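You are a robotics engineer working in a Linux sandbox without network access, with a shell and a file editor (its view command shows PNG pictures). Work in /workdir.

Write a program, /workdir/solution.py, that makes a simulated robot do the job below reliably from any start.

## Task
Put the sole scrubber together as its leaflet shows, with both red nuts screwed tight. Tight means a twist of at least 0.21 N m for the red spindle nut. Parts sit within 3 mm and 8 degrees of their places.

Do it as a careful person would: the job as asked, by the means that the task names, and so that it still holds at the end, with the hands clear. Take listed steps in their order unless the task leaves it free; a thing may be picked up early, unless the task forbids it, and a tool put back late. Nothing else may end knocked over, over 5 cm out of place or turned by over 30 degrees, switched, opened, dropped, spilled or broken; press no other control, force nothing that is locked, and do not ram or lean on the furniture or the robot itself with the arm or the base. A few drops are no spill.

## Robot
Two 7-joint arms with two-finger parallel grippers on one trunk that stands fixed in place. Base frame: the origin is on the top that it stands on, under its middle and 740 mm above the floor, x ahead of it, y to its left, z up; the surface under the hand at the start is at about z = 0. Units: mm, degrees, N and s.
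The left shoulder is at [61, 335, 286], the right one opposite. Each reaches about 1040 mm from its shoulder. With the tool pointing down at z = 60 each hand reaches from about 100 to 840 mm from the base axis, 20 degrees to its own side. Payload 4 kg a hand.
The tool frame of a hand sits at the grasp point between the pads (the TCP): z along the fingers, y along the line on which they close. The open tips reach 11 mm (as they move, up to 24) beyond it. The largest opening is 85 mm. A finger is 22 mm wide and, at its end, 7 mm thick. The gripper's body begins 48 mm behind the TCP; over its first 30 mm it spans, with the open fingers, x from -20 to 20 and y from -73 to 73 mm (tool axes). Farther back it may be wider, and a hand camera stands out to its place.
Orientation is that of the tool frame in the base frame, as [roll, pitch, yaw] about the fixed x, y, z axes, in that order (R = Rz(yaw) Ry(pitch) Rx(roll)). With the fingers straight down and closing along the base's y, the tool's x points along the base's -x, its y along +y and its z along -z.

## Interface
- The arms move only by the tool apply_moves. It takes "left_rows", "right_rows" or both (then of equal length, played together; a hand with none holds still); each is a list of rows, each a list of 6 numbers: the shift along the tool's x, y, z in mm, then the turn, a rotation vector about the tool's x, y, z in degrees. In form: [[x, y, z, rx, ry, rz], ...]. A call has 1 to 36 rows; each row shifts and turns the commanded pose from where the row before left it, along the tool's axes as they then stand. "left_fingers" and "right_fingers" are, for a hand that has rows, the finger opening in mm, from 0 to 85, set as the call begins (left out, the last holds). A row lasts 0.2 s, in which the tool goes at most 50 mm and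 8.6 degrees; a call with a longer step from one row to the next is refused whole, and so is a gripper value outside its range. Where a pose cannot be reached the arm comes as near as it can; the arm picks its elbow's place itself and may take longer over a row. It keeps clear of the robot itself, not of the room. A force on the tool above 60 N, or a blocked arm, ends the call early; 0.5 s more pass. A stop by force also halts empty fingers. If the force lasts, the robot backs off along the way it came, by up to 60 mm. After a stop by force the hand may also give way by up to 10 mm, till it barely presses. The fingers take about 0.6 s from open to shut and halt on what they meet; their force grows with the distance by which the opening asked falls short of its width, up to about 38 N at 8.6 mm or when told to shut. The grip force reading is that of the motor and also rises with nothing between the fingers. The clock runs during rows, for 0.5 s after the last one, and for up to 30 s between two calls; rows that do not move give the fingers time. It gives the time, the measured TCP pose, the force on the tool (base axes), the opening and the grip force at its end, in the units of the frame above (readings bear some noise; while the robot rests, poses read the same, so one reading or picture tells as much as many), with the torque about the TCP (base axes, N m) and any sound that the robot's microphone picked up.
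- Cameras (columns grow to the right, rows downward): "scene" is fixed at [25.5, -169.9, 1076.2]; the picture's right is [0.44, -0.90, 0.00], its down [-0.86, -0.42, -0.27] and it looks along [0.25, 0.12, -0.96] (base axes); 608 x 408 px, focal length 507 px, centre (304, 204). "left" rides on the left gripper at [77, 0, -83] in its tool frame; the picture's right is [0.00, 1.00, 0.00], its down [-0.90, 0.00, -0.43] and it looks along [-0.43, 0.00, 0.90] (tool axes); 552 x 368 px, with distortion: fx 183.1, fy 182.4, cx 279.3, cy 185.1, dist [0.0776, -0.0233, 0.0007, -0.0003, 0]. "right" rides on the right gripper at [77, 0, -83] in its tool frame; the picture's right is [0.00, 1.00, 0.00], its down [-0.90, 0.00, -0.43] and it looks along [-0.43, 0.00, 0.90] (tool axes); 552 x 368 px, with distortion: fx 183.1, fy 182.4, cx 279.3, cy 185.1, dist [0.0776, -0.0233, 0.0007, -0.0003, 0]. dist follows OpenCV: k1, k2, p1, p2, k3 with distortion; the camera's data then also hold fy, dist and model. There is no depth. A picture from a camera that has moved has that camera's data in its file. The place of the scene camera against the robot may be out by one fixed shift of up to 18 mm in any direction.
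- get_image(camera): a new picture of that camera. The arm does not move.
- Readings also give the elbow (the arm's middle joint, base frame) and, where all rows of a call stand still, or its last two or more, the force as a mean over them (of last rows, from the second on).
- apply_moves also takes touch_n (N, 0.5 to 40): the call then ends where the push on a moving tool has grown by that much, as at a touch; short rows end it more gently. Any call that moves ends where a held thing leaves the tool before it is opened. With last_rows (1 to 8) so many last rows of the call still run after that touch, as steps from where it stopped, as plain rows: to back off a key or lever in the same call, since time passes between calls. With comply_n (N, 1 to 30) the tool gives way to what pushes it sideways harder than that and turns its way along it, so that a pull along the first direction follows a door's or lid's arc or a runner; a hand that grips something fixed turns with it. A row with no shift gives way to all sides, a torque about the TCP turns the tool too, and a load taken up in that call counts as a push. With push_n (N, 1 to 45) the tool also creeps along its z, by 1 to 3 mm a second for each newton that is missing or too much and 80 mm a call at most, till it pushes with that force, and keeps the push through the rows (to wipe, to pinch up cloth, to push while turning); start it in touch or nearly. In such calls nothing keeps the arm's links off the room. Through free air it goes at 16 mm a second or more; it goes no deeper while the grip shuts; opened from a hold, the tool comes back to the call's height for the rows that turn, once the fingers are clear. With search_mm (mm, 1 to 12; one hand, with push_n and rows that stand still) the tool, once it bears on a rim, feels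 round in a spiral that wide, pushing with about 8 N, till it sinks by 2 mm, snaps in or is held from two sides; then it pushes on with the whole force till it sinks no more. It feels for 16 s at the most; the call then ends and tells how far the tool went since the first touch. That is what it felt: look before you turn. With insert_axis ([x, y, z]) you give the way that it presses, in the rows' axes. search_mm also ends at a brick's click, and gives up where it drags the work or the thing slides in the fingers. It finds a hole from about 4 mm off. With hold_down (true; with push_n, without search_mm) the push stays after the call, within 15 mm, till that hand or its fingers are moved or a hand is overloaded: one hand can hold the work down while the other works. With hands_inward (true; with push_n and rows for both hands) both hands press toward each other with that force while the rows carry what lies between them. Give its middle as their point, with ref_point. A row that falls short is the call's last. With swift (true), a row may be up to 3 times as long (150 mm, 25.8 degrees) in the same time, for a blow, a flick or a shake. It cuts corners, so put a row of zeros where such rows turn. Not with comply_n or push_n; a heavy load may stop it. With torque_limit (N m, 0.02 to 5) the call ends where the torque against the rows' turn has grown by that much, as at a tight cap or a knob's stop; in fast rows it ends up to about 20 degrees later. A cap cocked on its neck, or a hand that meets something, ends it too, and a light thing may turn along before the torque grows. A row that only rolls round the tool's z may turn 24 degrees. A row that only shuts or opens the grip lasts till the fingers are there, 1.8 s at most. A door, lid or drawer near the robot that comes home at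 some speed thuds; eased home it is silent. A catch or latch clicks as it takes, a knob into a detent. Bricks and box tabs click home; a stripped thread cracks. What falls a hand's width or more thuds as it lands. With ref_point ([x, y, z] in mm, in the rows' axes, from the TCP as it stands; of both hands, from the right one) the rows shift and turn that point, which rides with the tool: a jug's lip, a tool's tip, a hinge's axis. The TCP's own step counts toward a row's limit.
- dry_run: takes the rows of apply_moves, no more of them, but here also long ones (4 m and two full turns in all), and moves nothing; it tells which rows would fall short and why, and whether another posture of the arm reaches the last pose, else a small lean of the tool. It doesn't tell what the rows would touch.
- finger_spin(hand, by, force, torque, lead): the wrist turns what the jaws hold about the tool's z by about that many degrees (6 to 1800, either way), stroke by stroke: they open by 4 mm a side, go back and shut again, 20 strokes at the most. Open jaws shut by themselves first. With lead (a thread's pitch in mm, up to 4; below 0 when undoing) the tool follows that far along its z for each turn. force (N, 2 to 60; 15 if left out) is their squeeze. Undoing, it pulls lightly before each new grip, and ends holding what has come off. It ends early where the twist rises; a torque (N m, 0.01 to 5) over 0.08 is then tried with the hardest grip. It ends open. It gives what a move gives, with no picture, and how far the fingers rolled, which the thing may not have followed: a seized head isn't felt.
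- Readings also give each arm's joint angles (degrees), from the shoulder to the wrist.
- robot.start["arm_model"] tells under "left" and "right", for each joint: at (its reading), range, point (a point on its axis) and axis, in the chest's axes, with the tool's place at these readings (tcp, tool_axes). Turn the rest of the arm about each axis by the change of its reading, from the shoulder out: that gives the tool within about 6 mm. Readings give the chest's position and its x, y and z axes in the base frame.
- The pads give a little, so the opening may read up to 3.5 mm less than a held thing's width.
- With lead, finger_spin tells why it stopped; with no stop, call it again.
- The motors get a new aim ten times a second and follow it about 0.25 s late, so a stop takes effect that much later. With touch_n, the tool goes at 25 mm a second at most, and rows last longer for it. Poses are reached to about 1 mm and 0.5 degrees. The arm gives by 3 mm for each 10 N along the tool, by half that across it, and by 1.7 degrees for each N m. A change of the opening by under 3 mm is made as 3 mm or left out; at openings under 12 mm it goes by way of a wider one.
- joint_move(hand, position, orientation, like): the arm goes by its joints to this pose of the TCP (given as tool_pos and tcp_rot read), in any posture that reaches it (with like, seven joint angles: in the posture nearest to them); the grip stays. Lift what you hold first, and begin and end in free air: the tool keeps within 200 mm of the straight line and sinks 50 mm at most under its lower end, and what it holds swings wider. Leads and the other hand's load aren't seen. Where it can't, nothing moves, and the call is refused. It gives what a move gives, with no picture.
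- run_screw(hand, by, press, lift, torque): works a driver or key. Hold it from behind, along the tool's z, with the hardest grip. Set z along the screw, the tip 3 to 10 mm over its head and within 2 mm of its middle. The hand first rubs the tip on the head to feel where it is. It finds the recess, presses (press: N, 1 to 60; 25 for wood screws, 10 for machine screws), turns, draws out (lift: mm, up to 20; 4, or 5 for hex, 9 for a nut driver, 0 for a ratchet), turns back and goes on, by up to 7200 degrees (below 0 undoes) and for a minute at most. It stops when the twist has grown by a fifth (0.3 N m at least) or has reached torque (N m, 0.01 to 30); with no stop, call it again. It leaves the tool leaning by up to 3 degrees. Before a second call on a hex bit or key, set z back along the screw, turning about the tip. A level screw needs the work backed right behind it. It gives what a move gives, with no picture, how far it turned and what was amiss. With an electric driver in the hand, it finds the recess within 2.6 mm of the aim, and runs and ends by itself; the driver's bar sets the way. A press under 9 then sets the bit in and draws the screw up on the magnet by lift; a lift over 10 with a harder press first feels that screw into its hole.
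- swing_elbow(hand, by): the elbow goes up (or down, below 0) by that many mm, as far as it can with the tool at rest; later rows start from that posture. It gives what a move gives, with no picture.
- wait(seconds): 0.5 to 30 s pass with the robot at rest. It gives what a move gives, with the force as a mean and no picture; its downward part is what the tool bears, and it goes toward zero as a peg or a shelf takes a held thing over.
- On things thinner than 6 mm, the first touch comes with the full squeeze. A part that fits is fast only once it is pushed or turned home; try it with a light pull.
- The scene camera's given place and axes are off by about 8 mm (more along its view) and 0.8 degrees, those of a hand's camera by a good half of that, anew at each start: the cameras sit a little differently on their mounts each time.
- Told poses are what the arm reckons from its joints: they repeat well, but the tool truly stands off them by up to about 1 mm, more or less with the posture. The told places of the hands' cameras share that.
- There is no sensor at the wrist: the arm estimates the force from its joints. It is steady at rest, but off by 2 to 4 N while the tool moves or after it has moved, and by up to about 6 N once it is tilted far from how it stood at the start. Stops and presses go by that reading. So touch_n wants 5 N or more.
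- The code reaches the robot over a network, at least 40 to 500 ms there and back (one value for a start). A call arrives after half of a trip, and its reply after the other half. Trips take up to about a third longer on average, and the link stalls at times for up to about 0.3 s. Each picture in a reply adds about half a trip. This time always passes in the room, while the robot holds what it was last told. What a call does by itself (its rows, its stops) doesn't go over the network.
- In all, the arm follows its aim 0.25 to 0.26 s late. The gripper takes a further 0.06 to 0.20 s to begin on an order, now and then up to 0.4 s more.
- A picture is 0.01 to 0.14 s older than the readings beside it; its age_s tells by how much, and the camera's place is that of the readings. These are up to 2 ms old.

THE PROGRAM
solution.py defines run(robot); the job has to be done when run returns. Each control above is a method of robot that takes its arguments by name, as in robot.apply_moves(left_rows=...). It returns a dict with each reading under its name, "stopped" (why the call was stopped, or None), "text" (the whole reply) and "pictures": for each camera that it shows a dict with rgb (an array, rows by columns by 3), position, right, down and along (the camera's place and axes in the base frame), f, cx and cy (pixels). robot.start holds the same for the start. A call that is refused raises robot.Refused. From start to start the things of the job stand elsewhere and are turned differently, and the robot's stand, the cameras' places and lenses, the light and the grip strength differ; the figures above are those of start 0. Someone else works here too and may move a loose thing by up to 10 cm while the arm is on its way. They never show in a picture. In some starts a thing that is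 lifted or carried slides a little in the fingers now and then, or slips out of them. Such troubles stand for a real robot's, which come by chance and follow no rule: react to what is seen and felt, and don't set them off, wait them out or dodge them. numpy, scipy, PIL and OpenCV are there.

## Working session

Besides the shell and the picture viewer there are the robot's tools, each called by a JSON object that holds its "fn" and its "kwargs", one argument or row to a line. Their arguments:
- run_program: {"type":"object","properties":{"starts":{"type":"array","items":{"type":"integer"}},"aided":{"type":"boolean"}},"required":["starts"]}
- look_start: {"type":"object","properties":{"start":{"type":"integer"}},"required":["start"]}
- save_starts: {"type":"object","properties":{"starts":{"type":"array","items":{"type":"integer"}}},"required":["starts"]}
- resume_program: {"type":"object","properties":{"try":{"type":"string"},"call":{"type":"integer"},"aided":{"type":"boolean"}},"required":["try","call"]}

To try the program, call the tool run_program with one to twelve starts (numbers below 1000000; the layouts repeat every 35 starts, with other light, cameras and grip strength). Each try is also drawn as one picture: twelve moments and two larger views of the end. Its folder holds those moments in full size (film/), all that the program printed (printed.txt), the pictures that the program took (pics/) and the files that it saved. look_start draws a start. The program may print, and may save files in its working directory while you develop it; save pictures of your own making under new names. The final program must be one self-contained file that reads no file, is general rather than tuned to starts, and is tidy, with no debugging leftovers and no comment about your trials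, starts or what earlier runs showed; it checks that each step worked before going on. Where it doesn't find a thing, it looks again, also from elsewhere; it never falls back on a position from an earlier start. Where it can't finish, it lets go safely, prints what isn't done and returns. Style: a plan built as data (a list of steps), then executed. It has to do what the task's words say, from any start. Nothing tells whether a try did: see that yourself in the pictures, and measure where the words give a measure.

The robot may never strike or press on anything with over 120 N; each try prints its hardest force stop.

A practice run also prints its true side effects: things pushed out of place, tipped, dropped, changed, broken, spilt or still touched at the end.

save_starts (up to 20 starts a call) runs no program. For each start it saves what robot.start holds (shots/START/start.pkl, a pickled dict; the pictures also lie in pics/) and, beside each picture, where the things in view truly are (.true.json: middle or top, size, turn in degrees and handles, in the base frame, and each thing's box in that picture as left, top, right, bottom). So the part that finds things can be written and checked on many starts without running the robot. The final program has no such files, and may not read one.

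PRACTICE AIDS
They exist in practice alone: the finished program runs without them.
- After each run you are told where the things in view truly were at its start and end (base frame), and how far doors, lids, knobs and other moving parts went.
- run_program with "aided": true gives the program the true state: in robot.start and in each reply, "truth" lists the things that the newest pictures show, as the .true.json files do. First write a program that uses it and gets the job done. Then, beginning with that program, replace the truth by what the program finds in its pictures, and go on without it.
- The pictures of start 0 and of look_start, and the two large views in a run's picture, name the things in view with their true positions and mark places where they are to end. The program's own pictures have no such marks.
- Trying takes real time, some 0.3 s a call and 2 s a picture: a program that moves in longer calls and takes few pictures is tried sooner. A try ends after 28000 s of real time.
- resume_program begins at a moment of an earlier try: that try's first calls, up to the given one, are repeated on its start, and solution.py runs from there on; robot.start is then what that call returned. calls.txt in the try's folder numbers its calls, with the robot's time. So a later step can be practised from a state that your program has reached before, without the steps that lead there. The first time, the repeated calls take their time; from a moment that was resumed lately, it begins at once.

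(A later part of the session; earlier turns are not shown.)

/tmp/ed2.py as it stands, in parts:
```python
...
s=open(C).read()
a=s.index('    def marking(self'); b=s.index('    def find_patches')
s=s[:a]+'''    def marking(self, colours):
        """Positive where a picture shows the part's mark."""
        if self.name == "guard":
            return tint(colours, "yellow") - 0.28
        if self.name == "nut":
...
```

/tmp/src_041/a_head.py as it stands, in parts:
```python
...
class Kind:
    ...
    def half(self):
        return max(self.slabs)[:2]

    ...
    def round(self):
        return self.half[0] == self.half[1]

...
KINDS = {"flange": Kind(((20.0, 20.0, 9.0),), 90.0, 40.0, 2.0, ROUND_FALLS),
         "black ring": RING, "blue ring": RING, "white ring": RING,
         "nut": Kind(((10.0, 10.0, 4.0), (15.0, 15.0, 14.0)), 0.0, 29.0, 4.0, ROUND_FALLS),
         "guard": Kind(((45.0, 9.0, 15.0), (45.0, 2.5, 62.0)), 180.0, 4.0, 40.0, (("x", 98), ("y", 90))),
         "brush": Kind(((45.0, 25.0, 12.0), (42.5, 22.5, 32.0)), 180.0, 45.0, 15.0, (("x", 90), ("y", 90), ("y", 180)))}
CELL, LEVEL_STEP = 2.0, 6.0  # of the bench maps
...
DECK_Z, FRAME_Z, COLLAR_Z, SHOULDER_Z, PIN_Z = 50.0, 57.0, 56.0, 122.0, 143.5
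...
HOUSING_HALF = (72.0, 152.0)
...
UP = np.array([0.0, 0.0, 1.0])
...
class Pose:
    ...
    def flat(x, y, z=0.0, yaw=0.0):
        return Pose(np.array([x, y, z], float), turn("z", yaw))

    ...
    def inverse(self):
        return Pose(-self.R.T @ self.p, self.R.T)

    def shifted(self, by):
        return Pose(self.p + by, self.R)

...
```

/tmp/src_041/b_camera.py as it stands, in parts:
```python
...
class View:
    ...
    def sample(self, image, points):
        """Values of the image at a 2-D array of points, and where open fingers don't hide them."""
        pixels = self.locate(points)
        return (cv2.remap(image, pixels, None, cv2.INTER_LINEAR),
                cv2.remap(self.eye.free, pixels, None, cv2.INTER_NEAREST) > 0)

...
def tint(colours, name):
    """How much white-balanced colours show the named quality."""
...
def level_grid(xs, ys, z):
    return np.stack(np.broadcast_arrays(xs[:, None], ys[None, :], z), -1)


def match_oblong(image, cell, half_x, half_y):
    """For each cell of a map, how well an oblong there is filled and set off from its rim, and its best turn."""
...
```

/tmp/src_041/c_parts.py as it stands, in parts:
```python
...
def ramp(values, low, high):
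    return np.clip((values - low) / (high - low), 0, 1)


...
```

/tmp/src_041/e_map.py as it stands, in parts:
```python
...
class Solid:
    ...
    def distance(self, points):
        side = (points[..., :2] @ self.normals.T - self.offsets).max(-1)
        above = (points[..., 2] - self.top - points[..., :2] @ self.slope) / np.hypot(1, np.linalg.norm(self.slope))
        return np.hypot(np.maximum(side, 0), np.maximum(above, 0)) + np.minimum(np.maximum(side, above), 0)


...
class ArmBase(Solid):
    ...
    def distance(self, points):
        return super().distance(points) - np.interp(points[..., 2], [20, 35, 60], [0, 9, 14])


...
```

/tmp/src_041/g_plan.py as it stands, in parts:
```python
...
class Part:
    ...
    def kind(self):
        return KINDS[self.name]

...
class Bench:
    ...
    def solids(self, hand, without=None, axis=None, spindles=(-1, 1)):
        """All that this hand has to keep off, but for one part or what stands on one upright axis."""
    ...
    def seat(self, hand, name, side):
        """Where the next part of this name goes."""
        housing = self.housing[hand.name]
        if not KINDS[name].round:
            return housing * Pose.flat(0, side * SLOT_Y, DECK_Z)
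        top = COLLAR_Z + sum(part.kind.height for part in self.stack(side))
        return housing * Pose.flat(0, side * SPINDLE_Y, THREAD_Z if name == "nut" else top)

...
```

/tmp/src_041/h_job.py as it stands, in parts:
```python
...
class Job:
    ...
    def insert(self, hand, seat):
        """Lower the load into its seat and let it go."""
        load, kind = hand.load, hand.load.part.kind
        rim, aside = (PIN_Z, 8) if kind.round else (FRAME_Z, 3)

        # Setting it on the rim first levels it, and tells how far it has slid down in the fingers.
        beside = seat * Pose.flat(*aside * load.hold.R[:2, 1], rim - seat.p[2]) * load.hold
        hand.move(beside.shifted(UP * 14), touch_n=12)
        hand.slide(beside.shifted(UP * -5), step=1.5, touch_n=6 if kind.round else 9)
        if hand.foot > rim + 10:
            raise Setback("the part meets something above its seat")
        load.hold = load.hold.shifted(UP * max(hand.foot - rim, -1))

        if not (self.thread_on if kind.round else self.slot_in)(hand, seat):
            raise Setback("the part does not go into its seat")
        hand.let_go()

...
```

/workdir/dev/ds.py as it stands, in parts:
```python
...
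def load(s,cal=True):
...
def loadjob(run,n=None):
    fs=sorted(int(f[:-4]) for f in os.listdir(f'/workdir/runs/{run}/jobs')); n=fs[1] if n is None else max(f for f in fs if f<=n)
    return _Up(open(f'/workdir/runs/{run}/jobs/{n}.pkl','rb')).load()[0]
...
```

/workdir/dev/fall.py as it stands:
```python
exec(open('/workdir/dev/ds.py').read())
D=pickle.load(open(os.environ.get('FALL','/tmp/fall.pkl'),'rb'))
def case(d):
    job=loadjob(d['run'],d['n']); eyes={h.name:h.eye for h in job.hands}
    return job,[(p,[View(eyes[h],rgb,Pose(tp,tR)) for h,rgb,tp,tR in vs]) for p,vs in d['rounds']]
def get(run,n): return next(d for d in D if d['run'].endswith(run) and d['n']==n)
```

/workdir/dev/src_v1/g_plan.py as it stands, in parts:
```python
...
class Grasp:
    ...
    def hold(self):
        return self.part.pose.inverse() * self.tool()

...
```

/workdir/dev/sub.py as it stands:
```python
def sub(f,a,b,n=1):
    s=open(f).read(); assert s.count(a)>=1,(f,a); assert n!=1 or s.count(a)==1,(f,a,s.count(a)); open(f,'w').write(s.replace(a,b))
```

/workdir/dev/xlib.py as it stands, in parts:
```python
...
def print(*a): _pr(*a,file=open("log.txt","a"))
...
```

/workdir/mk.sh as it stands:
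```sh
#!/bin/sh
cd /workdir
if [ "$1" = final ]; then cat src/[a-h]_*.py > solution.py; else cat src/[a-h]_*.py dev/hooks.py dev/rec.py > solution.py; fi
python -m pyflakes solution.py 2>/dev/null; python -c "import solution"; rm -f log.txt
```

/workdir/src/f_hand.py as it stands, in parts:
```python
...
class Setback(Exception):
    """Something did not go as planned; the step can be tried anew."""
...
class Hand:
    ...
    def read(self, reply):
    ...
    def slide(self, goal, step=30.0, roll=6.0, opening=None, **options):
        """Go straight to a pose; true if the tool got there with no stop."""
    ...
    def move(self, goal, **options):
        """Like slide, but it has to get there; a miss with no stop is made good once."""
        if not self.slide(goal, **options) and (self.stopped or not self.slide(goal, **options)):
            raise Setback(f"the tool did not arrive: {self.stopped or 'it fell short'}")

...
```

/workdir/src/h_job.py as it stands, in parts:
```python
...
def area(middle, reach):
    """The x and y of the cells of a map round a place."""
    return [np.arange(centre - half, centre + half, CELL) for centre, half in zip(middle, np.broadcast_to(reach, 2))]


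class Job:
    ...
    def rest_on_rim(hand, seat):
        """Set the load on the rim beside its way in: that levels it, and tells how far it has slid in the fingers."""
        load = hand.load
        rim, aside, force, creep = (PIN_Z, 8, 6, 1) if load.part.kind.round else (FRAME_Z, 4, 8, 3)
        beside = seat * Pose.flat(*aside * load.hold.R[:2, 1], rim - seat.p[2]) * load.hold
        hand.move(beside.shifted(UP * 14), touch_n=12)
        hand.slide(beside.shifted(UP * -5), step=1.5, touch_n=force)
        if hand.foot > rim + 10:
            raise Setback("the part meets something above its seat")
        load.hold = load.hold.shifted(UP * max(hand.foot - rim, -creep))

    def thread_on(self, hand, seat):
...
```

```bash
cd /workdir; python dev/calls.py 042_start71 790 851 guard| cut -c1-200 | sed 's/stopped in row.*muc/STOP/'
```

```text
790 t=1836.0 apply l 1 {'left_fingers': 15.0} p [426.4 114.5 114.3] r [-179.   -0.   -0.] w 14.9 g 0.2 F [-3.5  0.4 -1.4]   [([427.0, 115.0, 81.0], -90.0, 0)]
791 t=1836.9 apply l 1  p [426.4 114.5 114.3] r [-179.   -0.   -0.] w 14.9 g 0.0 F [-3.6  0.5 -1.4]   [([427.0, 115.0, 81.0], -90.0, 0)]
792 image left [([427.0, 115.0, 81.0], -90.0, 0)]
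793 t=1838.0 apply l 1  p [426.5 114.6 114.3] r [-179.   -0.   -1.] w 14.9 g 0.0 F [-3.5  0.2 -1.1]   [([427.0, 115.0, 81.0], -90.0, 0)]
794 t=1839.1 apply l 1 {'left_fingers': 0.0} p [425.2 114.5 113.9] r [-179.   -0.   -1.] w 4.1 g 36.8 F [-3.3  0.1 -0.6]   [([427.0, 115.0, 81.0], -90.0, 1)]
795 t=1841.6 apply l 9 {'touch_n': 15} p [425.7 114.2 139.9] r [-179.   -0.   -1.] w 4.1 g 37.0 F [-1.5  1.6 -2.3]   [([428.0, 115.0, 107.0], -91.0, 1)]
796 t=1842.4 apply l 1 {'touch_n': 12} p [424.7 112.3 135.1] r [-179.   -0.   -1.] w 4.1 g 36.7 F [-0.3  1.3 -1.2]   [([427.0, 113.0, 102.0], -91.0, 1)]
797 t=1845.6 apply l 13 {'touch_n': 8} p [424.6 111.9 121. ] r [-179.   -0.   -1.] w 4.1 g 37.0 F [-3.2  1.6  1.7]  STOP [([427.0, 113
798 t=1846.6 apply l 1 {'touch_n': 15} p [424.2 115.8 128.1] r [-179.   -5.   -1.] w 4.1 g 36.6 F [-1.5  1.1 -3.3]   [([429.0, 116.0, 96.0], -91.0, 5)]
799 t=1848.8 apply l 13 {'touch_n': 7} p [424.6 115.9 123.8] r [-179.   -5.   -1.] w 4.1 g 37.6 F [-3.   1.2  0.4]  STOPh [([429.0, 116
800 t=1849.8 apply l 1 {'touch_n': 15} p [424.5 116.  131.9] r [-179.   -5.   -1.] w 4.1 g 37.0 F [-0.6 -0.4 -2.3]   [([429.0, 117.0, 100.0], -91.0, 5)]
801 t=1850.7 apply l 1 {'touch_n': 12} p [424.2 112.4 135.6] r [-179.   -0.   -1.] w 4.1 g 36.5 F [-1.4  2.  -2. ]   [([426.0, 113.0, 103.0], -91.0, 1)]
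802 t=1854.0 apply l 13 {'touch_n': 8} p [424.7 111.9 121. ] r [-179.   -0.   -1.] w 4.1 g 36.4 F [-2.7  1.   0.8]  STOP [([427.0, 113
803 t=1855.0 apply l 1 {'touch_n': 15} p [424.  116.8 127.9] r [-179.   -5.   -1.] w 4.1 g 36.7 F [-2.8  0.5 -0.1]   [([429.0, 117.0, 95.0], -91.0, 5)]
804 t=1857.4 apply l 13 {'touch_n': 7} p [424.4 117.4 123.9] r [-179.   -5.   -1.] w 4.1 g 36.7 F [-3.3  1.4  1.7]  STOPh [([429.0, 118
805 t=1858.4 apply l 1 {'touch_n': 15} p [424.3 117.3 131.9] r [-179.   -5.   -1.] w 4.1 g 37.2 F [-2.5  1.9 -1.9]   [([429.0, 118.0, 99.0], -91.0, 5)]
806 t=1859.3 apply l 1 {'touch_n': 12} p [424.6 112.4 135. ] r [-179.   -0.   -1.] w 4.1 g 37.2 F [-1.3  0.9 -1.9]   [([427.0, 113.0, 102.0], -91.0, 1)]
807 t=1862.6 apply l 13 {'touch_n': 8} p [424.8 112.3 121. ] r [-179.   -0.   -1.] w 4.1 g 37.4 F [-2.8 -0.7  1.1]  STOP [([427.0, 113
808 t=1863.6 apply l 1 {'touch_n': 15} p [424.5 115.6 128. ] r [-179.   -5.   -1.] w 4.1 g 37.3 F [-2.3  0.8 -1.1]   [([429.0, 116.0, 96.0], -91.0, 5)]
809 t=1866.0 apply l 13 {'touch_n': 7} p [424.9 115.4 123.7] r [-179.   -4.   -1.] w 4.1 g 37.3 F [-1.3  1.4  0.3]  STOPh [([429.0, 116
810 t=1867.0 apply l 1 {'touch_n': 15} p [424.3 115.8 132.2] r [-179.   -5.   -1.] w 4.1 g 37.3 F [-2.5  1.  -2.7]   [([429.0, 116.0, 100.0], -91.0, 5)]
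811 t=1867.8 apply l 1 {'touch_n': 12} p [424.9 112.3 135.2] r [-179.   -0.   -1.] w 4.1 g 37.5 F [-1.9  1.9 -1.1]   [([427.0, 113.0, 102.0], -91.0, 1)]
812 t=1871.2 apply l 13 {'touch_n': 8} p [424.9 112.5 121. ] r [-179.   -0.   -1.] w 4.1 g 36.8 F [-3.7  2.6  1. ]  STOP [([427.0, 113
813 t=1872.3 apply l 1 {'touch_n': 15} p [424.4 118.2 127.9] r [-179.   -5.   -1.] w 4.1 g 36.9 F [-2.2  1.  -1.6]   [([429.0, 119.0, 95.0], -91.0, 5)]
814 t=1874.6 apply l 13 {'touch_n': 7} p [424.6 118.2 124.2] r [-179.   -5.   -1.] w 4.1 g 36.6 F [-2.1  0.2  2.5]  STOPh [([429.0, 119
815 t=1875.6 apply l 1 {'touch_n': 15} p [424.6 118.4 131.7] r [-179.   -5.   -1.] w 4.1 g 36.3 F [-1.6  1.1 -0.9]   [([429.0, 119.0, 99.0], -91.0, 5)]
816 t=1876.5 apply l 1 {'touch_n': 12} p [425.  112.8 134.7] r [-179.   -0.   -1.] w 4.1 g 36.8 F [-1.2  0.6 -0.4]   [([427.0, 113.0, 102.0], -91.0, 1)]
817 t=1879.8 apply l 13 {'touch_n': 8} p [424.4 112.6 120.9] r [-179.   -0.   -1.] w 4.1 g 36.8 F [-2.2  0.6  0.5]  STOP [([427.0, 113
818 t=1880.8 apply l 1 {'touch_n': 15} p [425.  115.5 128.4] r [-180.   -5.   -1.] w 4.1 g 36.8 F [-1.1  1.2 -1.9]   [([430.0, 116.0, 96.0], -91.0, 5)]
819 t=1883.1 apply l 14 {'touch_n': 7} p [424.8 115.1 123.9] r [-179.   -5.   -1.] w 4.1 g 37.1 F [-2.5  2.2  0.6]  STOPh [([429.0, 116
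820 t=1884.1 apply l 1 {'touch_n': 15} p [424.5 115.5 131.5] r [-180.   -5.   -1.] w 4.1 g 37.3 F [-2.   0.8 -1.1]   [([429.0, 116.0, 99.0], -91.0, 5)]
821 t=1885.0 apply l 1 {'touch_n': 12} p [424.8 112.5 135.3] r [-179.   -0.   -1.] w 4.1 g 36.9 F [-0.7  3.  -1.4]   [([427.0, 113.0, 102.0], -91.0, 1)]
822 t=1888.1 apply l 13 {'touch_n': 8} p [424.8 113.  120.9] r [-179.   -0.   -1.] w 4.1 g 36.5 F [-3.4  0.5  2.4]  STOP [([427.0, 114
823 t=1889.1 apply l 1 {'touch_n': 15} p [424.6 116.8 128.3] r [-180.   -5.   -1.] w 4.1 g 36.6 F [-1.5 -0.2 -1.3]   [([429.0, 117.0, 96.0], -91.0, 5)]
824 t=1891.5 apply l 13 {'touch_n': 7} p [424.6 117.3 124. ] r [-180.   -5.   -1.] w 4.1 g 37.2 F [-1.7  1.9  1.5]  STOPh [([429.0, 118
825 t=1892.5 apply l 1 {'touch_n': 15} p [424.6 117.5 131.6] r [-180.   -5.   -1.] w 4.1 g 37.1 F [-1.4  1.8 -0.6]   [([429.0, 118.0, 99.0], -91.0, 4)]
826 t=1893.6 apply l 1 {'touch_n': 12} p [424.7 112.4 134.9] r [-179.    0.   -1.] w 4.1 g 36.4 F [-1.6  2.1 -1.6]   [([427.0, 113.0, 102.0], -91.0, 1)]
827 t=1896.9 apply l 13 {'touch_n': 8} p [425.3 113.3 120.9] r [-179.   -0.   -1.] w 4.1 g 37.3 F [-1.3  0.8 -0.5]  STOP [([427.0, 114
828 t=1897.9 apply l 1 {'touch_n': 15} p [424.9 117.1 127.7] r [-180.   -5.   -1.] w 4.1 g 36.6 F [-3.1  2.2 -2.8]   [([430.0, 118.0, 95.0], -91.0, 5)]
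829 t=1900.1 apply l 13 {'touch_n': 7} p [424.9 116.6 124. ] r [-179.   -5.   -1.] w 4.1 g 36.9 F [-2.8  0.3  0.4]  STOPh [([429.0, 117
830 t=1901.1 apply l 1 {'touch_n': 15} p [424.5 116.8 131.3] r [-179.   -5.   -1.] w 4.1 g 37.2 F [-1.4  0.5 -2.3]   [([429.0, 117.0, 99.0], -91.0, 5)]
831 t=1902.0 apply l 1 {'touch_n': 12} p [424.6 113.  134.6] r [-179.   -1.   -1.] w 4.1 g 37.2 F [-1.   0.9 -3.1]   [([427.0, 114.0, 102.0], -91.0, 1)]
832 t=1904.9 apply l 13 {'touch_n': 8} p [424.9 113.2 121.2] r [-179.   -0.   -1.] w 4.1 g 36.8 F [-2.7  0.2  0.1]  STOP [([427.0, 114
833 t=1905.9 apply l 1 {'touch_n': 15} p [424.8 119.6 128. ] r [-179.   -5.   -1.] w 4.1 g 37.1 F [-1.9  1.2 -1.6]   [([430.0, 120.0, 95.0], -91.0, 5)]
834 t=1908.0 apply l 13 {'touch_n': 7} p [424.8 119.5 125.8] r [-179.   -4.   -1.] w 4.1 g 36.7 F [-2.8  1.4  0.2]  STOPh [([429.0, 120
835 t=1909.0 apply l 1 {'touch_n': 15} p [424.4 119.6 134.1] r [-179.   -5.   -1.] w 4.1 g 37.0 F [-3.4  1.1 -0.9]   [([429.0, 120.0, 98.0], -91.0, 3)]
836 t=1909.9 apply l 1 {'touch_n': 12} p [424.5 113.7 135.1] r [-179.   -0.   -1.] w 4.1 g 36.9 F [-2.1  1.6 -1.4]   [([426.0, 114.0, 99.0], -91.0, 2)]
837 t=1912.6 apply l 13 {'touch_n': 8} p [425.6 113.  125.5] r [-179.   -1.   -1.] w 4.1 g 36.4 F [-2.6  1.1  0.6]  STOP [([428.0, 114
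838 t=1913.5 apply l 1 {'touch_n': 15} p [423.7 115.5 132. ] r [-180.   -4.   -1.] w 4.1 g 36.6 F [-3.3  0.4 -2. ]   [([428.0, 116.0, 96.0], -91.0, 2)]
839 t=1916.3 apply l 13 {'touch_n': 7} p [424.3 115.  125.7] r [-180.   -4.   -1.] w 4.1 g 36.9 F [-0.6 -0.5  1. ]  STOP [([429.0, 116
840 t=1917.3 apply l 1 {'touch_n': 15} p [424.2 115.2 134. ] r [-180.   -5.   -1.] w 4.1 g 36.4 F [-2.5 -0.6 -2.3]   [([429.0, 116.0, 98.0], -91.0, 2)]
841 t=1918.2 apply l 1 {'touch_n': 12} p [424.7 113.1 139.4] r [-179.   -0.   -1.] w 4.1 g 37.1 F [-3.4  0.1 -2.1]   [([426.0, 114.0, 103.0], -91.0, 2)]
842 t=1921.5 apply l 13 {'touch_n': 8} p [425.1 114.  122.9] r [-179.    0.   -1.] w 4.1 g 37.4 F [-1.   0.6  4.4]   [([427.0, 115.0, 86.0], -91.0, 2)]
843 t=1922.6 apply l 1 {'touch_n': 15} p [424.5 119.  129.3] r [-179.   -5.   -1.] w 4.1 g 37.1 F [-1.4  0.  -2.3]   [([429.0, 120.0, 93.0], -91.0, 2)]
844 t=1924.7 apply l 13 {'touch_n': 7} p [424.9 119.3 125.7] r [-179.   -4.   -1.] w 4.1 g 36.7 F [-2.3  0.5  1.2]  STOPh [([429.0, 120
845 t=1925.7 apply l 1 {'touch_n': 15} p [424.6 119.5 133.6] r [-179.   -5.   -1.] w 4.1 g 36.7 F [-1.2 -0.1 -2.4]   [([429.0, 120.0, 97.0], -91.0, 2)]
846 t=1926.6 apply l 1 {'touch_n': 12} p [424.7 113.5 137.3] r [-179.   -0.   -1.] w 4.1 g 37.2 F [-2.9  0.8 -0.8]   [([426.0, 114.0, 101.0], -91.0, 2)]
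847 t=1929.9 apply l 13 {'touch_n': 8} p [424.7 113.8 123.1] r [-179.   -0.   -1.] w 4.1 g 36.8 F [-0.7  0.2  0.9]  STOP [([426.0, 115
848 t=1930.9 apply l 1 {'touch_n': 15} p [424.3 116.6 129.5] r [-179.   -5.   -1.] w 4.1 g 37.0 F [-1.8  0.5 -0.5]   [([429.0, 117.0, 93.0], -91.0, 3)]
849 t=1933.2 apply l 13 {'touch_n': 7} p [424.7 116.8 125.9] r [-179.   -5.   -1.] w 4.1 g 37.1 F [-1.6  0.9  0.6]  STOPh [([430.0, 117
850 t=1934.2 apply l 1 {'touch_n': 15} p [424.1 117.1 133.8] r [-179.   -5.   -1.] w 4.1 g 37.0 F [-0.2  1.2 -2.5]   [([429.0, 118.0, 96.0], -91.0, 1)]
851 t=1939.3 apply l 4 {'touch_n': 20} p [427.1 117.1 244.7] r [180.  -0.  -0.] w 4.1 g 36.8 F [-2.2  0.9 -2.3]   [([429.0, 118.0, 207.0], -90.0, 5)]
```

```bash
cd /workdir; cat > /tmp/e2.py <<'EOF'
exec(open('/workdir/dev/sub.py').read())
sub('src/h_job.py','''        load = hand.load
        rim, aside, force, creep = (PIN_Z, 8, 6, 1) if load.part.kind.round else (FRAME_Z, 4, 8, 3)
        beside = seat * Pose.flat(*aside * load.hold.R[:2, 1], rim - seat.p[2]) * load.hold
        hand.move(beside.shifted(UP * 14), touch_n=12)
        hand.slide(beside.shifted(UP * -5), step=1.5, touch_n=force)
        if hand.foot > rim + 10:
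            raise Setback("the part meets something above its seat")
        load.hold = load.hold.shifted(UP * max(hand.foot - rim, -creep))
''','''        load, kind = hand.load, hand.load.part.kind
        rim, aside, force, most_up = (PIN_Z, 8, 6, 1) if kind.round else (FRAME_Z, 4, 8, 3)
        most_down = max(kind.height - kind.floor, 10)
        beside = seat * Pose.flat(*aside * load.hold.R[:2, 1], rim - seat.p[2]) * load.hold
        hand.move(beside.shifted(UP * (most_down + 4)), touch_n=12)
        hand.slide(beside.shifted(UP * -5), step=1.5, touch_n=force)
        if hand.foot > rim + most_down:
            raise Setback("the part meets something above its seat")
        load.hold = load.hold.shifted(UP * max(hand.foot - rim, -most_up))
''')
EOF
python /tmp/e2.py
cat > /tmp/rim.py <<'EOF'
exec(open('/workdir/dev/ds.py').read())
# gather look rounds near the deck
out=[]
for fn in ('/tmp/fall3.pkl','/tmp/fall2.pkl','/tmp/fall.pkl'):
    D=pickle.load(open(fn,'rb'))
    for d in D:
        if KINDS[d['name']].period!=90 or not d['truth']: continue
        job=loadjob(d['run'],d['n']); H=job.bench.housing['right']
        R=[(p,vs) for p,vs in d['rounds'] if len(vs)>1 and np.all(np.abs(H.inverse()(p))[:2]<[110,190])]
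        if R: out.append(dict(d,rounds=R[:2])); t=d['truth'][0]; print(d['run'],d['n'],d['name'],t['centre'],t['tilt'],[H.inverse()(p)[:2].round() for p,_ in R[:2]])
    del D
pickle.dump(out,open('/tmp/deck.pkl','wb'))
EOF
python /tmp/rim.py
```

```text
031_start48 75 flange [376.0, -93.0, 60.0] 164 [array([ -52., -123.])]
033_start11 331 flange [428.0, -100.0, 124.0] 0 [array([  0., -80.]), array([72., 20.])]
039_start108 104 flange [387.0, 169.0, 5.0] 0 [array([-42., 189.])]
039_start109 110 flange [397.0, 86.0, 70.0] 90 [array([72., 20.])]
039_start109 703 flange [396.0, 84.0, 70.0] 90 [array([72., 20.])]
037_start35 255 black ring [471.0, -403.0, 28.0] 90 [array([ -7., -99.])]
037_start35 414 blue ring [454.0, 29.0, 78.0] 90 [array([  5., -53.]), array([72., 20.])]
037_start36 484 white ring [433.0, 23.0, 78.0] 90 [array([-5., 10.]), array([71., 21.])]
037_start36 538 white ring [417.0, 22.0, 77.0] 90 [array([-91.,  17.]), array([71., 21.])]
037_start37 668 blue ring [188.0, 22.0, 9.0] 0 [array([-11.,   1.])]
037_start38 420 blue ring [483.0, -122.0, 78.0] 90 [array([  9., -22.]), array([72., 20.])]
037_start38 569 blue ring [484.0, -119.0, 77.0] 90 [array([72., 20.])]
037_start41 548 flange [261.0, -167.0, 5.0] 180 [array([-31., -92.])]
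037_start42 92 flange [296.0, -154.0, 5.0] 180 [array([-87., -59.])]
037_start42 166 flange [332.0, -129.0, 8.0] 11 [array([-95.,  -8.])]
037_start42 474 flange [293.0, -203.0, 5.0] 0 [array([-37., -51.])]
037_start45 166 flange [367.0, 50.0, 55.0] 0 [array([-70.,  59.]), array([-63.,  70.])]
037_start45 365 black ring [549.0, -323.0, 9.0] 180 [array([  65., -150.])]
037_start45 616 blue ring [423.0, -207.0, 9.0] 180 [array([  -5., -187.])]
037_start45 716 white ring [242.0, 337.0, 9.0] 0 [array([ 11., 171.])]
037_start45 903 flange [6.0, -62.0, 20.0] 65 [array([-70., -72.]), array([72., 20.])]
037_start45 990 flange [9.0, -59.0, 20.0] 90 [array([72., 20.])]
037_start47 88 flange [326.0, -43.0, 5.0] 0 [array([-103.,  -22.])]
037_start47 377 black ring [357.0, -204.0, 9.0] 0 [array([ -72., -183.])]
037_start47 715 flange [233.0, 22.0, 5.0] 180 [array([-67.,  45.])]
037_start47 786 flange [339.0, -11.0, 9.0] 167 [array([-90.,   9.])]
037_start49 90 flange [334.0, -100.0, 8.0] 11 [array([-94., -81.])]
037_start49 396 black ring [52.0, 87.0, 9.0] 0 [array([-77.,  46.])]
037_start49 694 flange [340.0, -98.0, 9.0] 14 [array([  11., -177.])]
037_start49 771 flange [277.0, -4.0, 5.0] 0 [array([-69., -15.])]
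037_start51 258 black ring [245.0, -40.0, 9.0] 180 [array([  5., -29.])]
037_start51 475 blue ring [242.0, 66.0, 9.0] 180 [array([-33.,  81.])]
037_start51 558 white ring [312.0, -50.0, 9.0] 180 [array([-87., -96.])]
037_start51 655 flange [454.0, -111.0, 62.0] 180 [array([  -5., -112.]), array([  24., -140.])]
037_start51 767 flange [278.0, 123.0, 5.0] 180 [array([-30.,  62.])]
037_start52 548 white ring [472.0, -89.0, 28.0] 90 [array([ -9., -92.]), array([ 93., -18.])]
037_start52 590 white ring [467.0, -101.0, 27.0] 90 [array([93., 11.]), array([ 88., -29.])]
037_start52 897 flange [151.0, 89.0, 5.0] 180 [array([ -58., -174.])]
037_start54 350 black ring [525.0, -199.0, 28.0] 60 [array([ 25., -89.]), array([ 96., -78.])]
037_start54 381 black ring [521.0, -204.0, 27.0] 49 [array([  97., -179.]), array([ 93., -83.])]
037_start54 504 blue ring [484.0, 65.0, 9.0] 0 [array([ 56., 185.])]
037_start54 576 blue ring [457.0, 61.0, 9.0] 0 [array([ 28., 181.])]
036_start35 116 flange [402.0, 112.0, 62.0] 0 [array([-46., 130.]), array([-26., 132.])]
036_start35 531 blue ring [522.0, 124.0, 33.0] 56 [array([ 38., 134.]), array([72., 20.])]
036_start41 87 flange [293.0, -71.0, 5.0] 0 [array([-39., -65.])]
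036_start41 201 flange [239.0, -490.0, 20.0] 78 [array([ 5., 74.]), array([72., 20.])]
036_start41 584 blue ring [424.0, -64.0, 92.0] 178 [array([ -0., -79.]), array([ -5., -44.])]
036_start41 703 blue ring [281.0, 127.0, 9.0] 180 [array([  1., -81.]), array([72., 20.])]
036_start41 1161 flange [239.0, -492.0, 20.0] 81 [array([72., 20.])]
036_start42 92 flange [520.0, -175.0, 17.0] 138 [array([-22., -74.]), array([  72., -179.])]
036_start42 409 black ring [309.0, -50.0, 9.0] 0 [array([ 3., 89.])]
036_start42 473 blue ring [-25.0, -129.0, 9.0] 180 [array([ -95., -133.])]
036_start44 410 black ring [290.0, -3.0, 9.0] 0 [array([-26., 140.])]
036_start44 573 blue ring [448.0, 119.0, 9.0] 0 [array([  4., 108.])]
036_start45 330 blue ring [524.0, -9.0, 26.0] 46 [array([ -6., 107.])]
036_start47 154 flange [294.0, 96.0, 5.0] 180 [array([-55.,  98.])]
036_start47 275 black ring [25.0, 231.0, 9.0] 0 [array([-63.,  13.]), array([71., 21.])]
036_start47 681 flange [321.0, -24.0, 5.0] 0 [array([-93., -33.])]
036_start47 747 flange [315.0, -3.0, 5.0] 0 [array([-110.,   22.])]
036_start50 599 flange [282.0, -55.0, 5.0] 0 [array([-83., -42.])]
036_start51 405 black ring [299.0, 270.0, 27.0] 90 [array([  3., 120.])]
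036_start52 158 flange [392.0, -113.0, 59.0] 12 [array([  3., -42.]), array([ 14., -43.])]
036_start52 264 black ring [174.0, 48.0, 9.0] 180 [array([-65., 118.])]
036_start52 325 black ring [194.0, 72.0, 9.0] 0 [array([-109.,  100.])]
036_start52 518 white ring [200.0, -52.0, 9.0] 180 [array([ -38., -133.])]
036_start52 738 flange [396.0, -115.0, 58.0] 12 [array([ 18., -45.]), array([ 19., -45.])]
036_start53 95 flange [272.0, -110.0, 5.0] 180 [array([-53., -41.])]
036_start53 305 black ring [277.0, 357.0, 9.0] 180 [array([-40.,  46.])]
036_start54 95 flange [297.0, -80.0, 5.0] 180 [array([ 72., 120.]), array([  72., -180.])]
036_start54 401 black ring [299.0, -88.0, 18.0] 180 [array([-79.,  78.])]
036_start54 806 blue ring [521.0, -170.0, 53.0] 149 [array([  3., -46.]), array([ 90., -47.])]
036_start54 1014 white ring [469.0, -65.0, 78.0] 68 [array([ 4., 90.]), array([ 72., 120.])]
```

```bash
cd /workdir; cat > /tmp/rim2.py <<'EOF'
os_env=__import__('os').environ; os_env['FALL']='/tmp/deck.pkl'
exec(open('/workdir/dev/fall.py').read())
def rim_map(views,name,xs,ys):
    kind=KINDS[name]; grid=level_grid(xs,ys,DECK_Z+1.9*kind.half[0]); votes=count=0; ims=[]
    for view in views:
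        colours,seen=view.sample(view.colours(),grid)
        light,green,blue=(tint(colours,q) for q in('light','green','blue'))
        m={'blue ring':ramp(blue,0.3,0.45),'black ring':ramp(light,0.25,0.15)*ramp(green,0.12,0.06)}.get(name,ramp(light,0.3,0.45)*ramp(green,0.14,0.08))
        votes,count=votes+seen*m,count+seen; ims.append(colours*seen[...,None])
    return ((votes/np.maximum(count,3))**2).astype(np.float32),ims
rows=[]
for d in D:
    job,R=case(d); H=job.bench.housing['right']; name=d['name']; kind=KINDS[name]; t=d['truth'][0]; c=np.array(t['centre'])
    S=job.bench.solids(job.hands[0])
    for place,V in R:
        xs,ys=area(H.p,(110,180)); m,ims=rim_map(V,name,xs,ys)
        sc,yaws=match_oblong(m,CELL,0.65*kind.half[0],kind.height/2)
        g=level_grid(xs,ys,DECK_Z+kind.half[0])
        free=(np.min([s.distance(g) for s in S],0)>kind.height/2-2)&np.all(np.abs(H.inverse()(g))[...,:2]<HOUSING_HALF,-1)
        sc=sc*free; i,j=np.unravel_index(sc.argmax(),sc.shape); e=g[i,j]-c
        hit=t['tilt']>60 and t['tilt']<120 and 60<c[2]<90
        if hit or sc.max()>0.3: print('RIM ' if hit else '    ',d['run'],d['n'],name,c,t['tilt'],t['yaw'],'score %.2f'%sc.max(),'err',e.round(),'yaw',yaws[i,j],len(V))
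        if hit: 
            ims=(ims+[ims[0]*0]*4)[:4]
            rows.append(np.hstack([np.clip(x*150,0,255).astype(np.uint8) for x in ims]+[np.repeat((m*255).astype(np.uint8)[...,None],3,-1)]))
cv2.imwrite('/workdir/viz/a.png',cv2.resize(np.vstack(rows)[...,::-1],None,fx=1.3,fy=1.3))
EOF
python /tmp/rim2.py
```

```text
     031_start48 75 flange [376. -93.  60.] 164 -140.0 score 0.79 err [108.  15.  10.] yaw 90 4
     033_start11 331 flange [ 428. -100.  124.] 0 -4.0 score 0.73 err [ 52. 198. -54.] yaw 87 4
     033_start11 331 flange [ 428. -100.  124.] 0 -4.0 score 0.75 err [-48.  50. -54.] yaw 84 4
     039_start108 104 flange [387. 169.   5.] 0 -167.0 score 0.35 err [  61. -301.   65.] yaw 42 4
RIM  039_start109 110 flange [397.  86.  70.] 90 84.0 score 0.88 err [  41. -174.    0.] yaw 108 4
RIM  039_start109 703 flange [396.  84.  70.] 90 87.0 score 0.72 err [-20. -78.   0.] yaw 96 4
RIM  037_start35 414 blue ring [454.  29.  78.] 90 20.0 score 0.90 err [-2. -3. -0.] yaw 24 4
RIM  037_start35 414 blue ring [454.  29.  78.] 90 20.0 score 0.92 err [ 2.  1. -0.] yaw 21 4
RIM  037_start36 484 white ring [433.  23.  78.] 90 17.0 score 0.90 err [-2. -2. -0.] yaw 15 4
RIM  037_start36 484 white ring [433.  23.  78.] 90 17.0 score 0.88 err [ 4. -0. -0.] yaw 15 4
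RIM  037_start36 538 white ring [417.  22.  77.] 90 10.0 score 0.74 err [ 48. -11.   0.] yaw 93 4
RIM  037_start36 538 white ring [417.  22.  77.] 90 10.0 score 0.75 err [44. 93.  0.] yaw 0 4
     037_start37 668 blue ring [188.  22.   9.] 0 13.0 score 0.30 err [184. -38.  68.] yaw 75 4
RIM  037_start38 420 blue ring [ 483. -122.   78.] 90 117.0 score 0.89 err [-1.  4. -0.] yaw 117 4
RIM  037_start38 420 blue ring [ 483. -122.   78.] 90 117.0 score 0.89 err [-1.  8. -0.] yaw 114 4
RIM  037_start38 569 blue ring [ 484. -119.   77.] 90 113.0 score 0.86 err [-0.  5.  0.] yaw 111 4
     037_start41 548 flange [ 261. -167.    5.] 180 -78.0 score 0.78 err [229.  -5.  65.] yaw 0 4
     037_start42 92 flange [ 296. -154.    5.] 180 -99.0 score 0.84 err [178.  -7.  65.] yaw 90 4
     037_start42 166 flange [ 332. -129.    8.] 11 55.0 score 0.38 err [168.   8.  62.] yaw 24 4
     037_start42 474 flange [ 293. -203.    5.] 0 44.0 score 0.76 err [195.  46.  65.] yaw 84 4
     037_start45 166 flange [367.  50.  55.] 0 -80.0 score 0.79 err [115. -16.  15.] yaw 162 4
     037_start45 166 flange [367.  50.  55.] 0 -80.0 score 0.59 err [-11.   8.  15.] yaw 144 4
     037_start45 365 black ring [ 549. -323.    9.] 180 -24.0 score 0.64 err [-95. 269.  68.] yaw 0 4
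     037_start45 716 white ring [242. 337.   9.] 0 8.0 score 0.59 err [ 114. -233.   68.] yaw 3 4
     037_start45 903 flange [  6. -62.  20.] 65 167.0 score 0.83 err [472. -44.  50.] yaw 84 4
     037_start45 903 flange [  6. -62.  20.] 65 167.0 score 0.76 err [444. 178.  50.] yaw 0 4
     037_start45 990 flange [  9. -59.  20.] 90 -158.0 score 0.77 err [441. 173.  50.] yaw 177 4
     037_start47 88 flange [326. -43.   5.] 0 -72.0 score 0.39 err [163.  10.  65.] yaw 66 4
     037_start47 715 flange [233.  22.   5.] 180 -139.0 score 0.77 err [250. -15.  65.] yaw 3 4
     037_start47 786 flange [339. -11.   9.] 167 -102.0 score 0.45 err [  18. -160.   61.] yaw 6 4
     037_start49 90 flange [ 334. -100.    8.] 11 120.0 score 0.37 err [138.  33.  62.] yaw 93 4
     037_start49 396 black ring [52. 87.  9.] 0 -42.0 score 0.33 err [ 352. -162.   68.] yaw 54 4
     037_start49 694 flange [340. -98.   9.] 14 120.0 score 0.39 err [148.  13.  61.] yaw 90 4
     037_start49 771 flange [277.  -4.   5.] 0 85.0 score 0.78 err [207.   7.  65.] yaw 177 4
     037_start51 475 blue ring [242.  66.   9.] 180 -14.0 score 0.60 err [180. -82.  68.] yaw 48 4
     037_start51 558 white ring [312. -50.   9.] 180 152.0 score 0.61 err [116. -70.  68.] yaw 0 4
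     037_start51 655 flange [ 454. -111.   62.] 180 -46.0 score 0.76 err [-92. 229.   8.] yaw 90 4
     037_start51 655 flange [ 454. -111.   62.] 180 -46.0 score 0.75 err [ 6. -7.  8.] yaw 141 4
     037_start51 767 flange [278. 123.   5.] 180 -46.0 score 0.76 err [212. -87.  65.] yaw 90 4
     037_start52 548 white ring [472. -89.  28.] 90 -111.0 score 0.72 err [-144.  120.   50.] yaw 6 4
     037_start52 548 white ring [472. -89.  28.] 90 -111.0 score 0.61 err [-166.    4.   50.] yaw 111 4
     037_start52 590 white ring [ 467. -101.   27.] 90 -108.0 score 0.71 err [-135.   -4.   50.] yaw 6 4
     037_start52 590 white ring [ 467. -101.   27.] 90 -108.0 score 0.67 err [-17. 178.  50.] yaw 0 4
     037_start52 897 flange [151.  89.   5.] 180 -41.0 score 0.52 err [ 249. -312.   65.] yaw 3 4
     036_start35 116 flange [402. 112.  62.] 0 146.0 score 0.86 err [  16. -186.    8.] yaw 72 4
     036_start35 116 flange [402. 112.  62.] 0 146.0 score 0.87 err [  18. -186.    8.] yaw 72 4
     036_start41 87 flange [293. -71.   5.] 0 -167.0 score 0.76 err [195.  45.  65.] yaw 90 4
     036_start41 201 flange [ 239. -490.   20.] 78 -153.0 score 0.85 err [193. 412.  50.] yaw 126 4
     036_start41 201 flange [ 239. -490.   20.] 78 -153.0 score 0.91 err [201. 400.  50.] yaw 87 4
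     036_start41 584 blue ring [424. -64.  92.] 178 -84.0 score 0.62 err [ 18.  -4. -14.] yaw 75 4
     036_start41 584 blue ring [424. -64.  92.] 178 -84.0 score 0.60 err [ 18.  -4. -14.] yaw 75 4
     036_start41 1161 flange [ 239. -492.   20.] 81 -169.0 score 0.75 err [217. 606.  50.] yaw 177 4
     036_start42 92 flange [ 520. -175.   17.] 138 -77.0 score 0.74 err [-32. -88.  53.] yaw 177 4
     036_start42 92 flange [ 520. -175.   17.] 138 -77.0 score 0.73 err [-146.  -70.   53.] yaw 0 4
     036_start42 409 black ring [309. -50.   9.] 0 99.0 score 0.58 err [ 119. -111.   68.] yaw 0 4
     036_start44 410 black ring [290.  -3.   9.] 0 52.0 score 0.31 err [150. -33.  68.] yaw 132 4
     036_start44 573 blue ring [448. 119.   9.] 0 -71.0 score 0.66 err [ -16. -235.   68.] yaw 132 4
     036_start45 330 blue ring [524.  -9.  26.] 46 41.0 score 0.65 err [-102.  -57.   52.] yaw 48 4
     036_start47 154 flange [294.  96.   5.] 180 26.0 score 0.85 err [ 129. -181.   65.] yaw 177 4
     036_start47 681 flange [321. -24.   5.] 0 16.0 score 0.82 err [158.  29.  65.] yaw 177 4
     036_start47 747 flange [315.  -3.   5.] 0 16.0 score 0.79 err [162.  12.  65.] yaw 162 4
     036_start50 599 flange [282. -55.   5.] 0 -170.0 score 0.83 err [199.  44.  65.] yaw 174 4
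     036_start51 405 black ring [299. 270.  27.] 90 -83.0 score 0.62 err [ 129. -276.   50.] yaw 0 4
     036_start52 158 flange [ 392. -113.   59.] 12 -174.0 score 0.81 err [-12. -28.  11.] yaw 162 4
     036_start52 158 flange [ 392. -113.   59.] 12 -174.0 score 0.81 err [-10. -28.  11.] yaw 162 4
     036_start52 518 white ring [200. -52.   9.] 180 141.0 score 0.66 err [ 234. -103.   68.] yaw 90 4
     036_start52 738 flange [ 396. -115.   58.] 12 -172.0 score 0.74 err [-62. -98.  12.] yaw 174 4
     036_start52 738 flange [ 396. -115.   58.] 12 -172.0 score 0.74 err [-62. -98.  12.] yaw 174 4
     036_start53 95 flange [ 272. -110.    5.] 180 -93.0 score 0.78 err [166.  50.  65.] yaw 90 4
     036_start54 95 flange [297. -80.   5.] 180 118.0 score 0.69 err [85. 80. 65.] yaw 90 4
     036_start54 95 flange [297. -80.   5.] 180 118.0 score 0.73 err [  73. -170.   65.] yaw 174 4
RIM  036_start54 1014 white ring [469. -65.  78.] 68 111.0 score 0.80 err [-7.  3. -0.] yaw 84 4
RIM  036_start54 1014 white ring [469. -65.  78.] 68 111.0 score 0.80 err [-5.  7. -0.] yaw 66 4
```

View /workdir/viz/a.png

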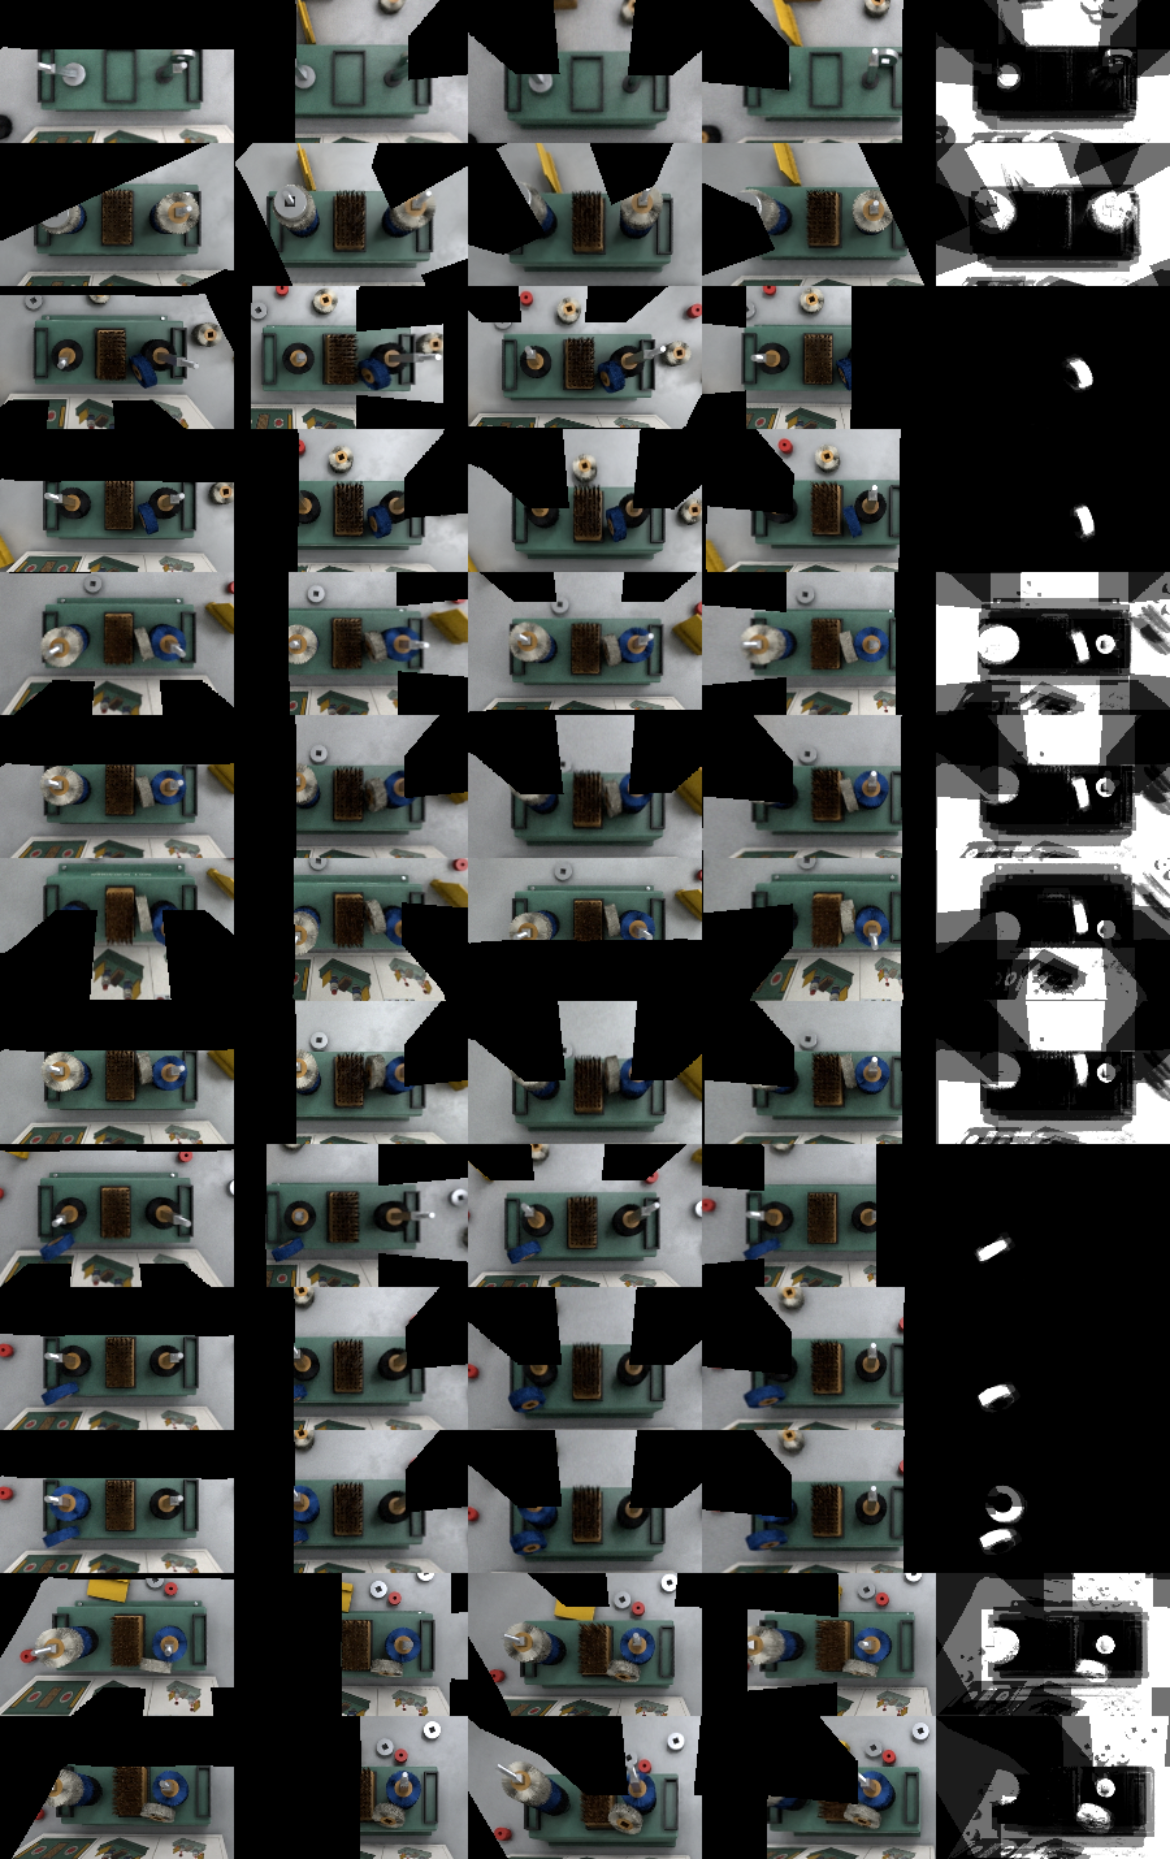

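```bash
cd /workdir; ./mk.sh; cat dev/dig2.sh
```

```text
#!/bin/sh
for d in "$@"; do echo "=== $d"; grep -E "DROP|DRAG|found|SETBACK|STOP stopped|^pick|REFUSED|^== " $d/log.txt | grep -v "slipped out" | sed 's/array//g; s/  */ /g; s/stopped.*hand)//; s/; the comm.*//' | awk '/^==/{k=$4 $5 $6; if(k==l)next; l=k} {print}' | cut -c1-${W:-150} | awk '{k=$0; gsub(/[0-9]/,"",k); if(k!=p)print; p=k}' | head -${N:-30}; done
```

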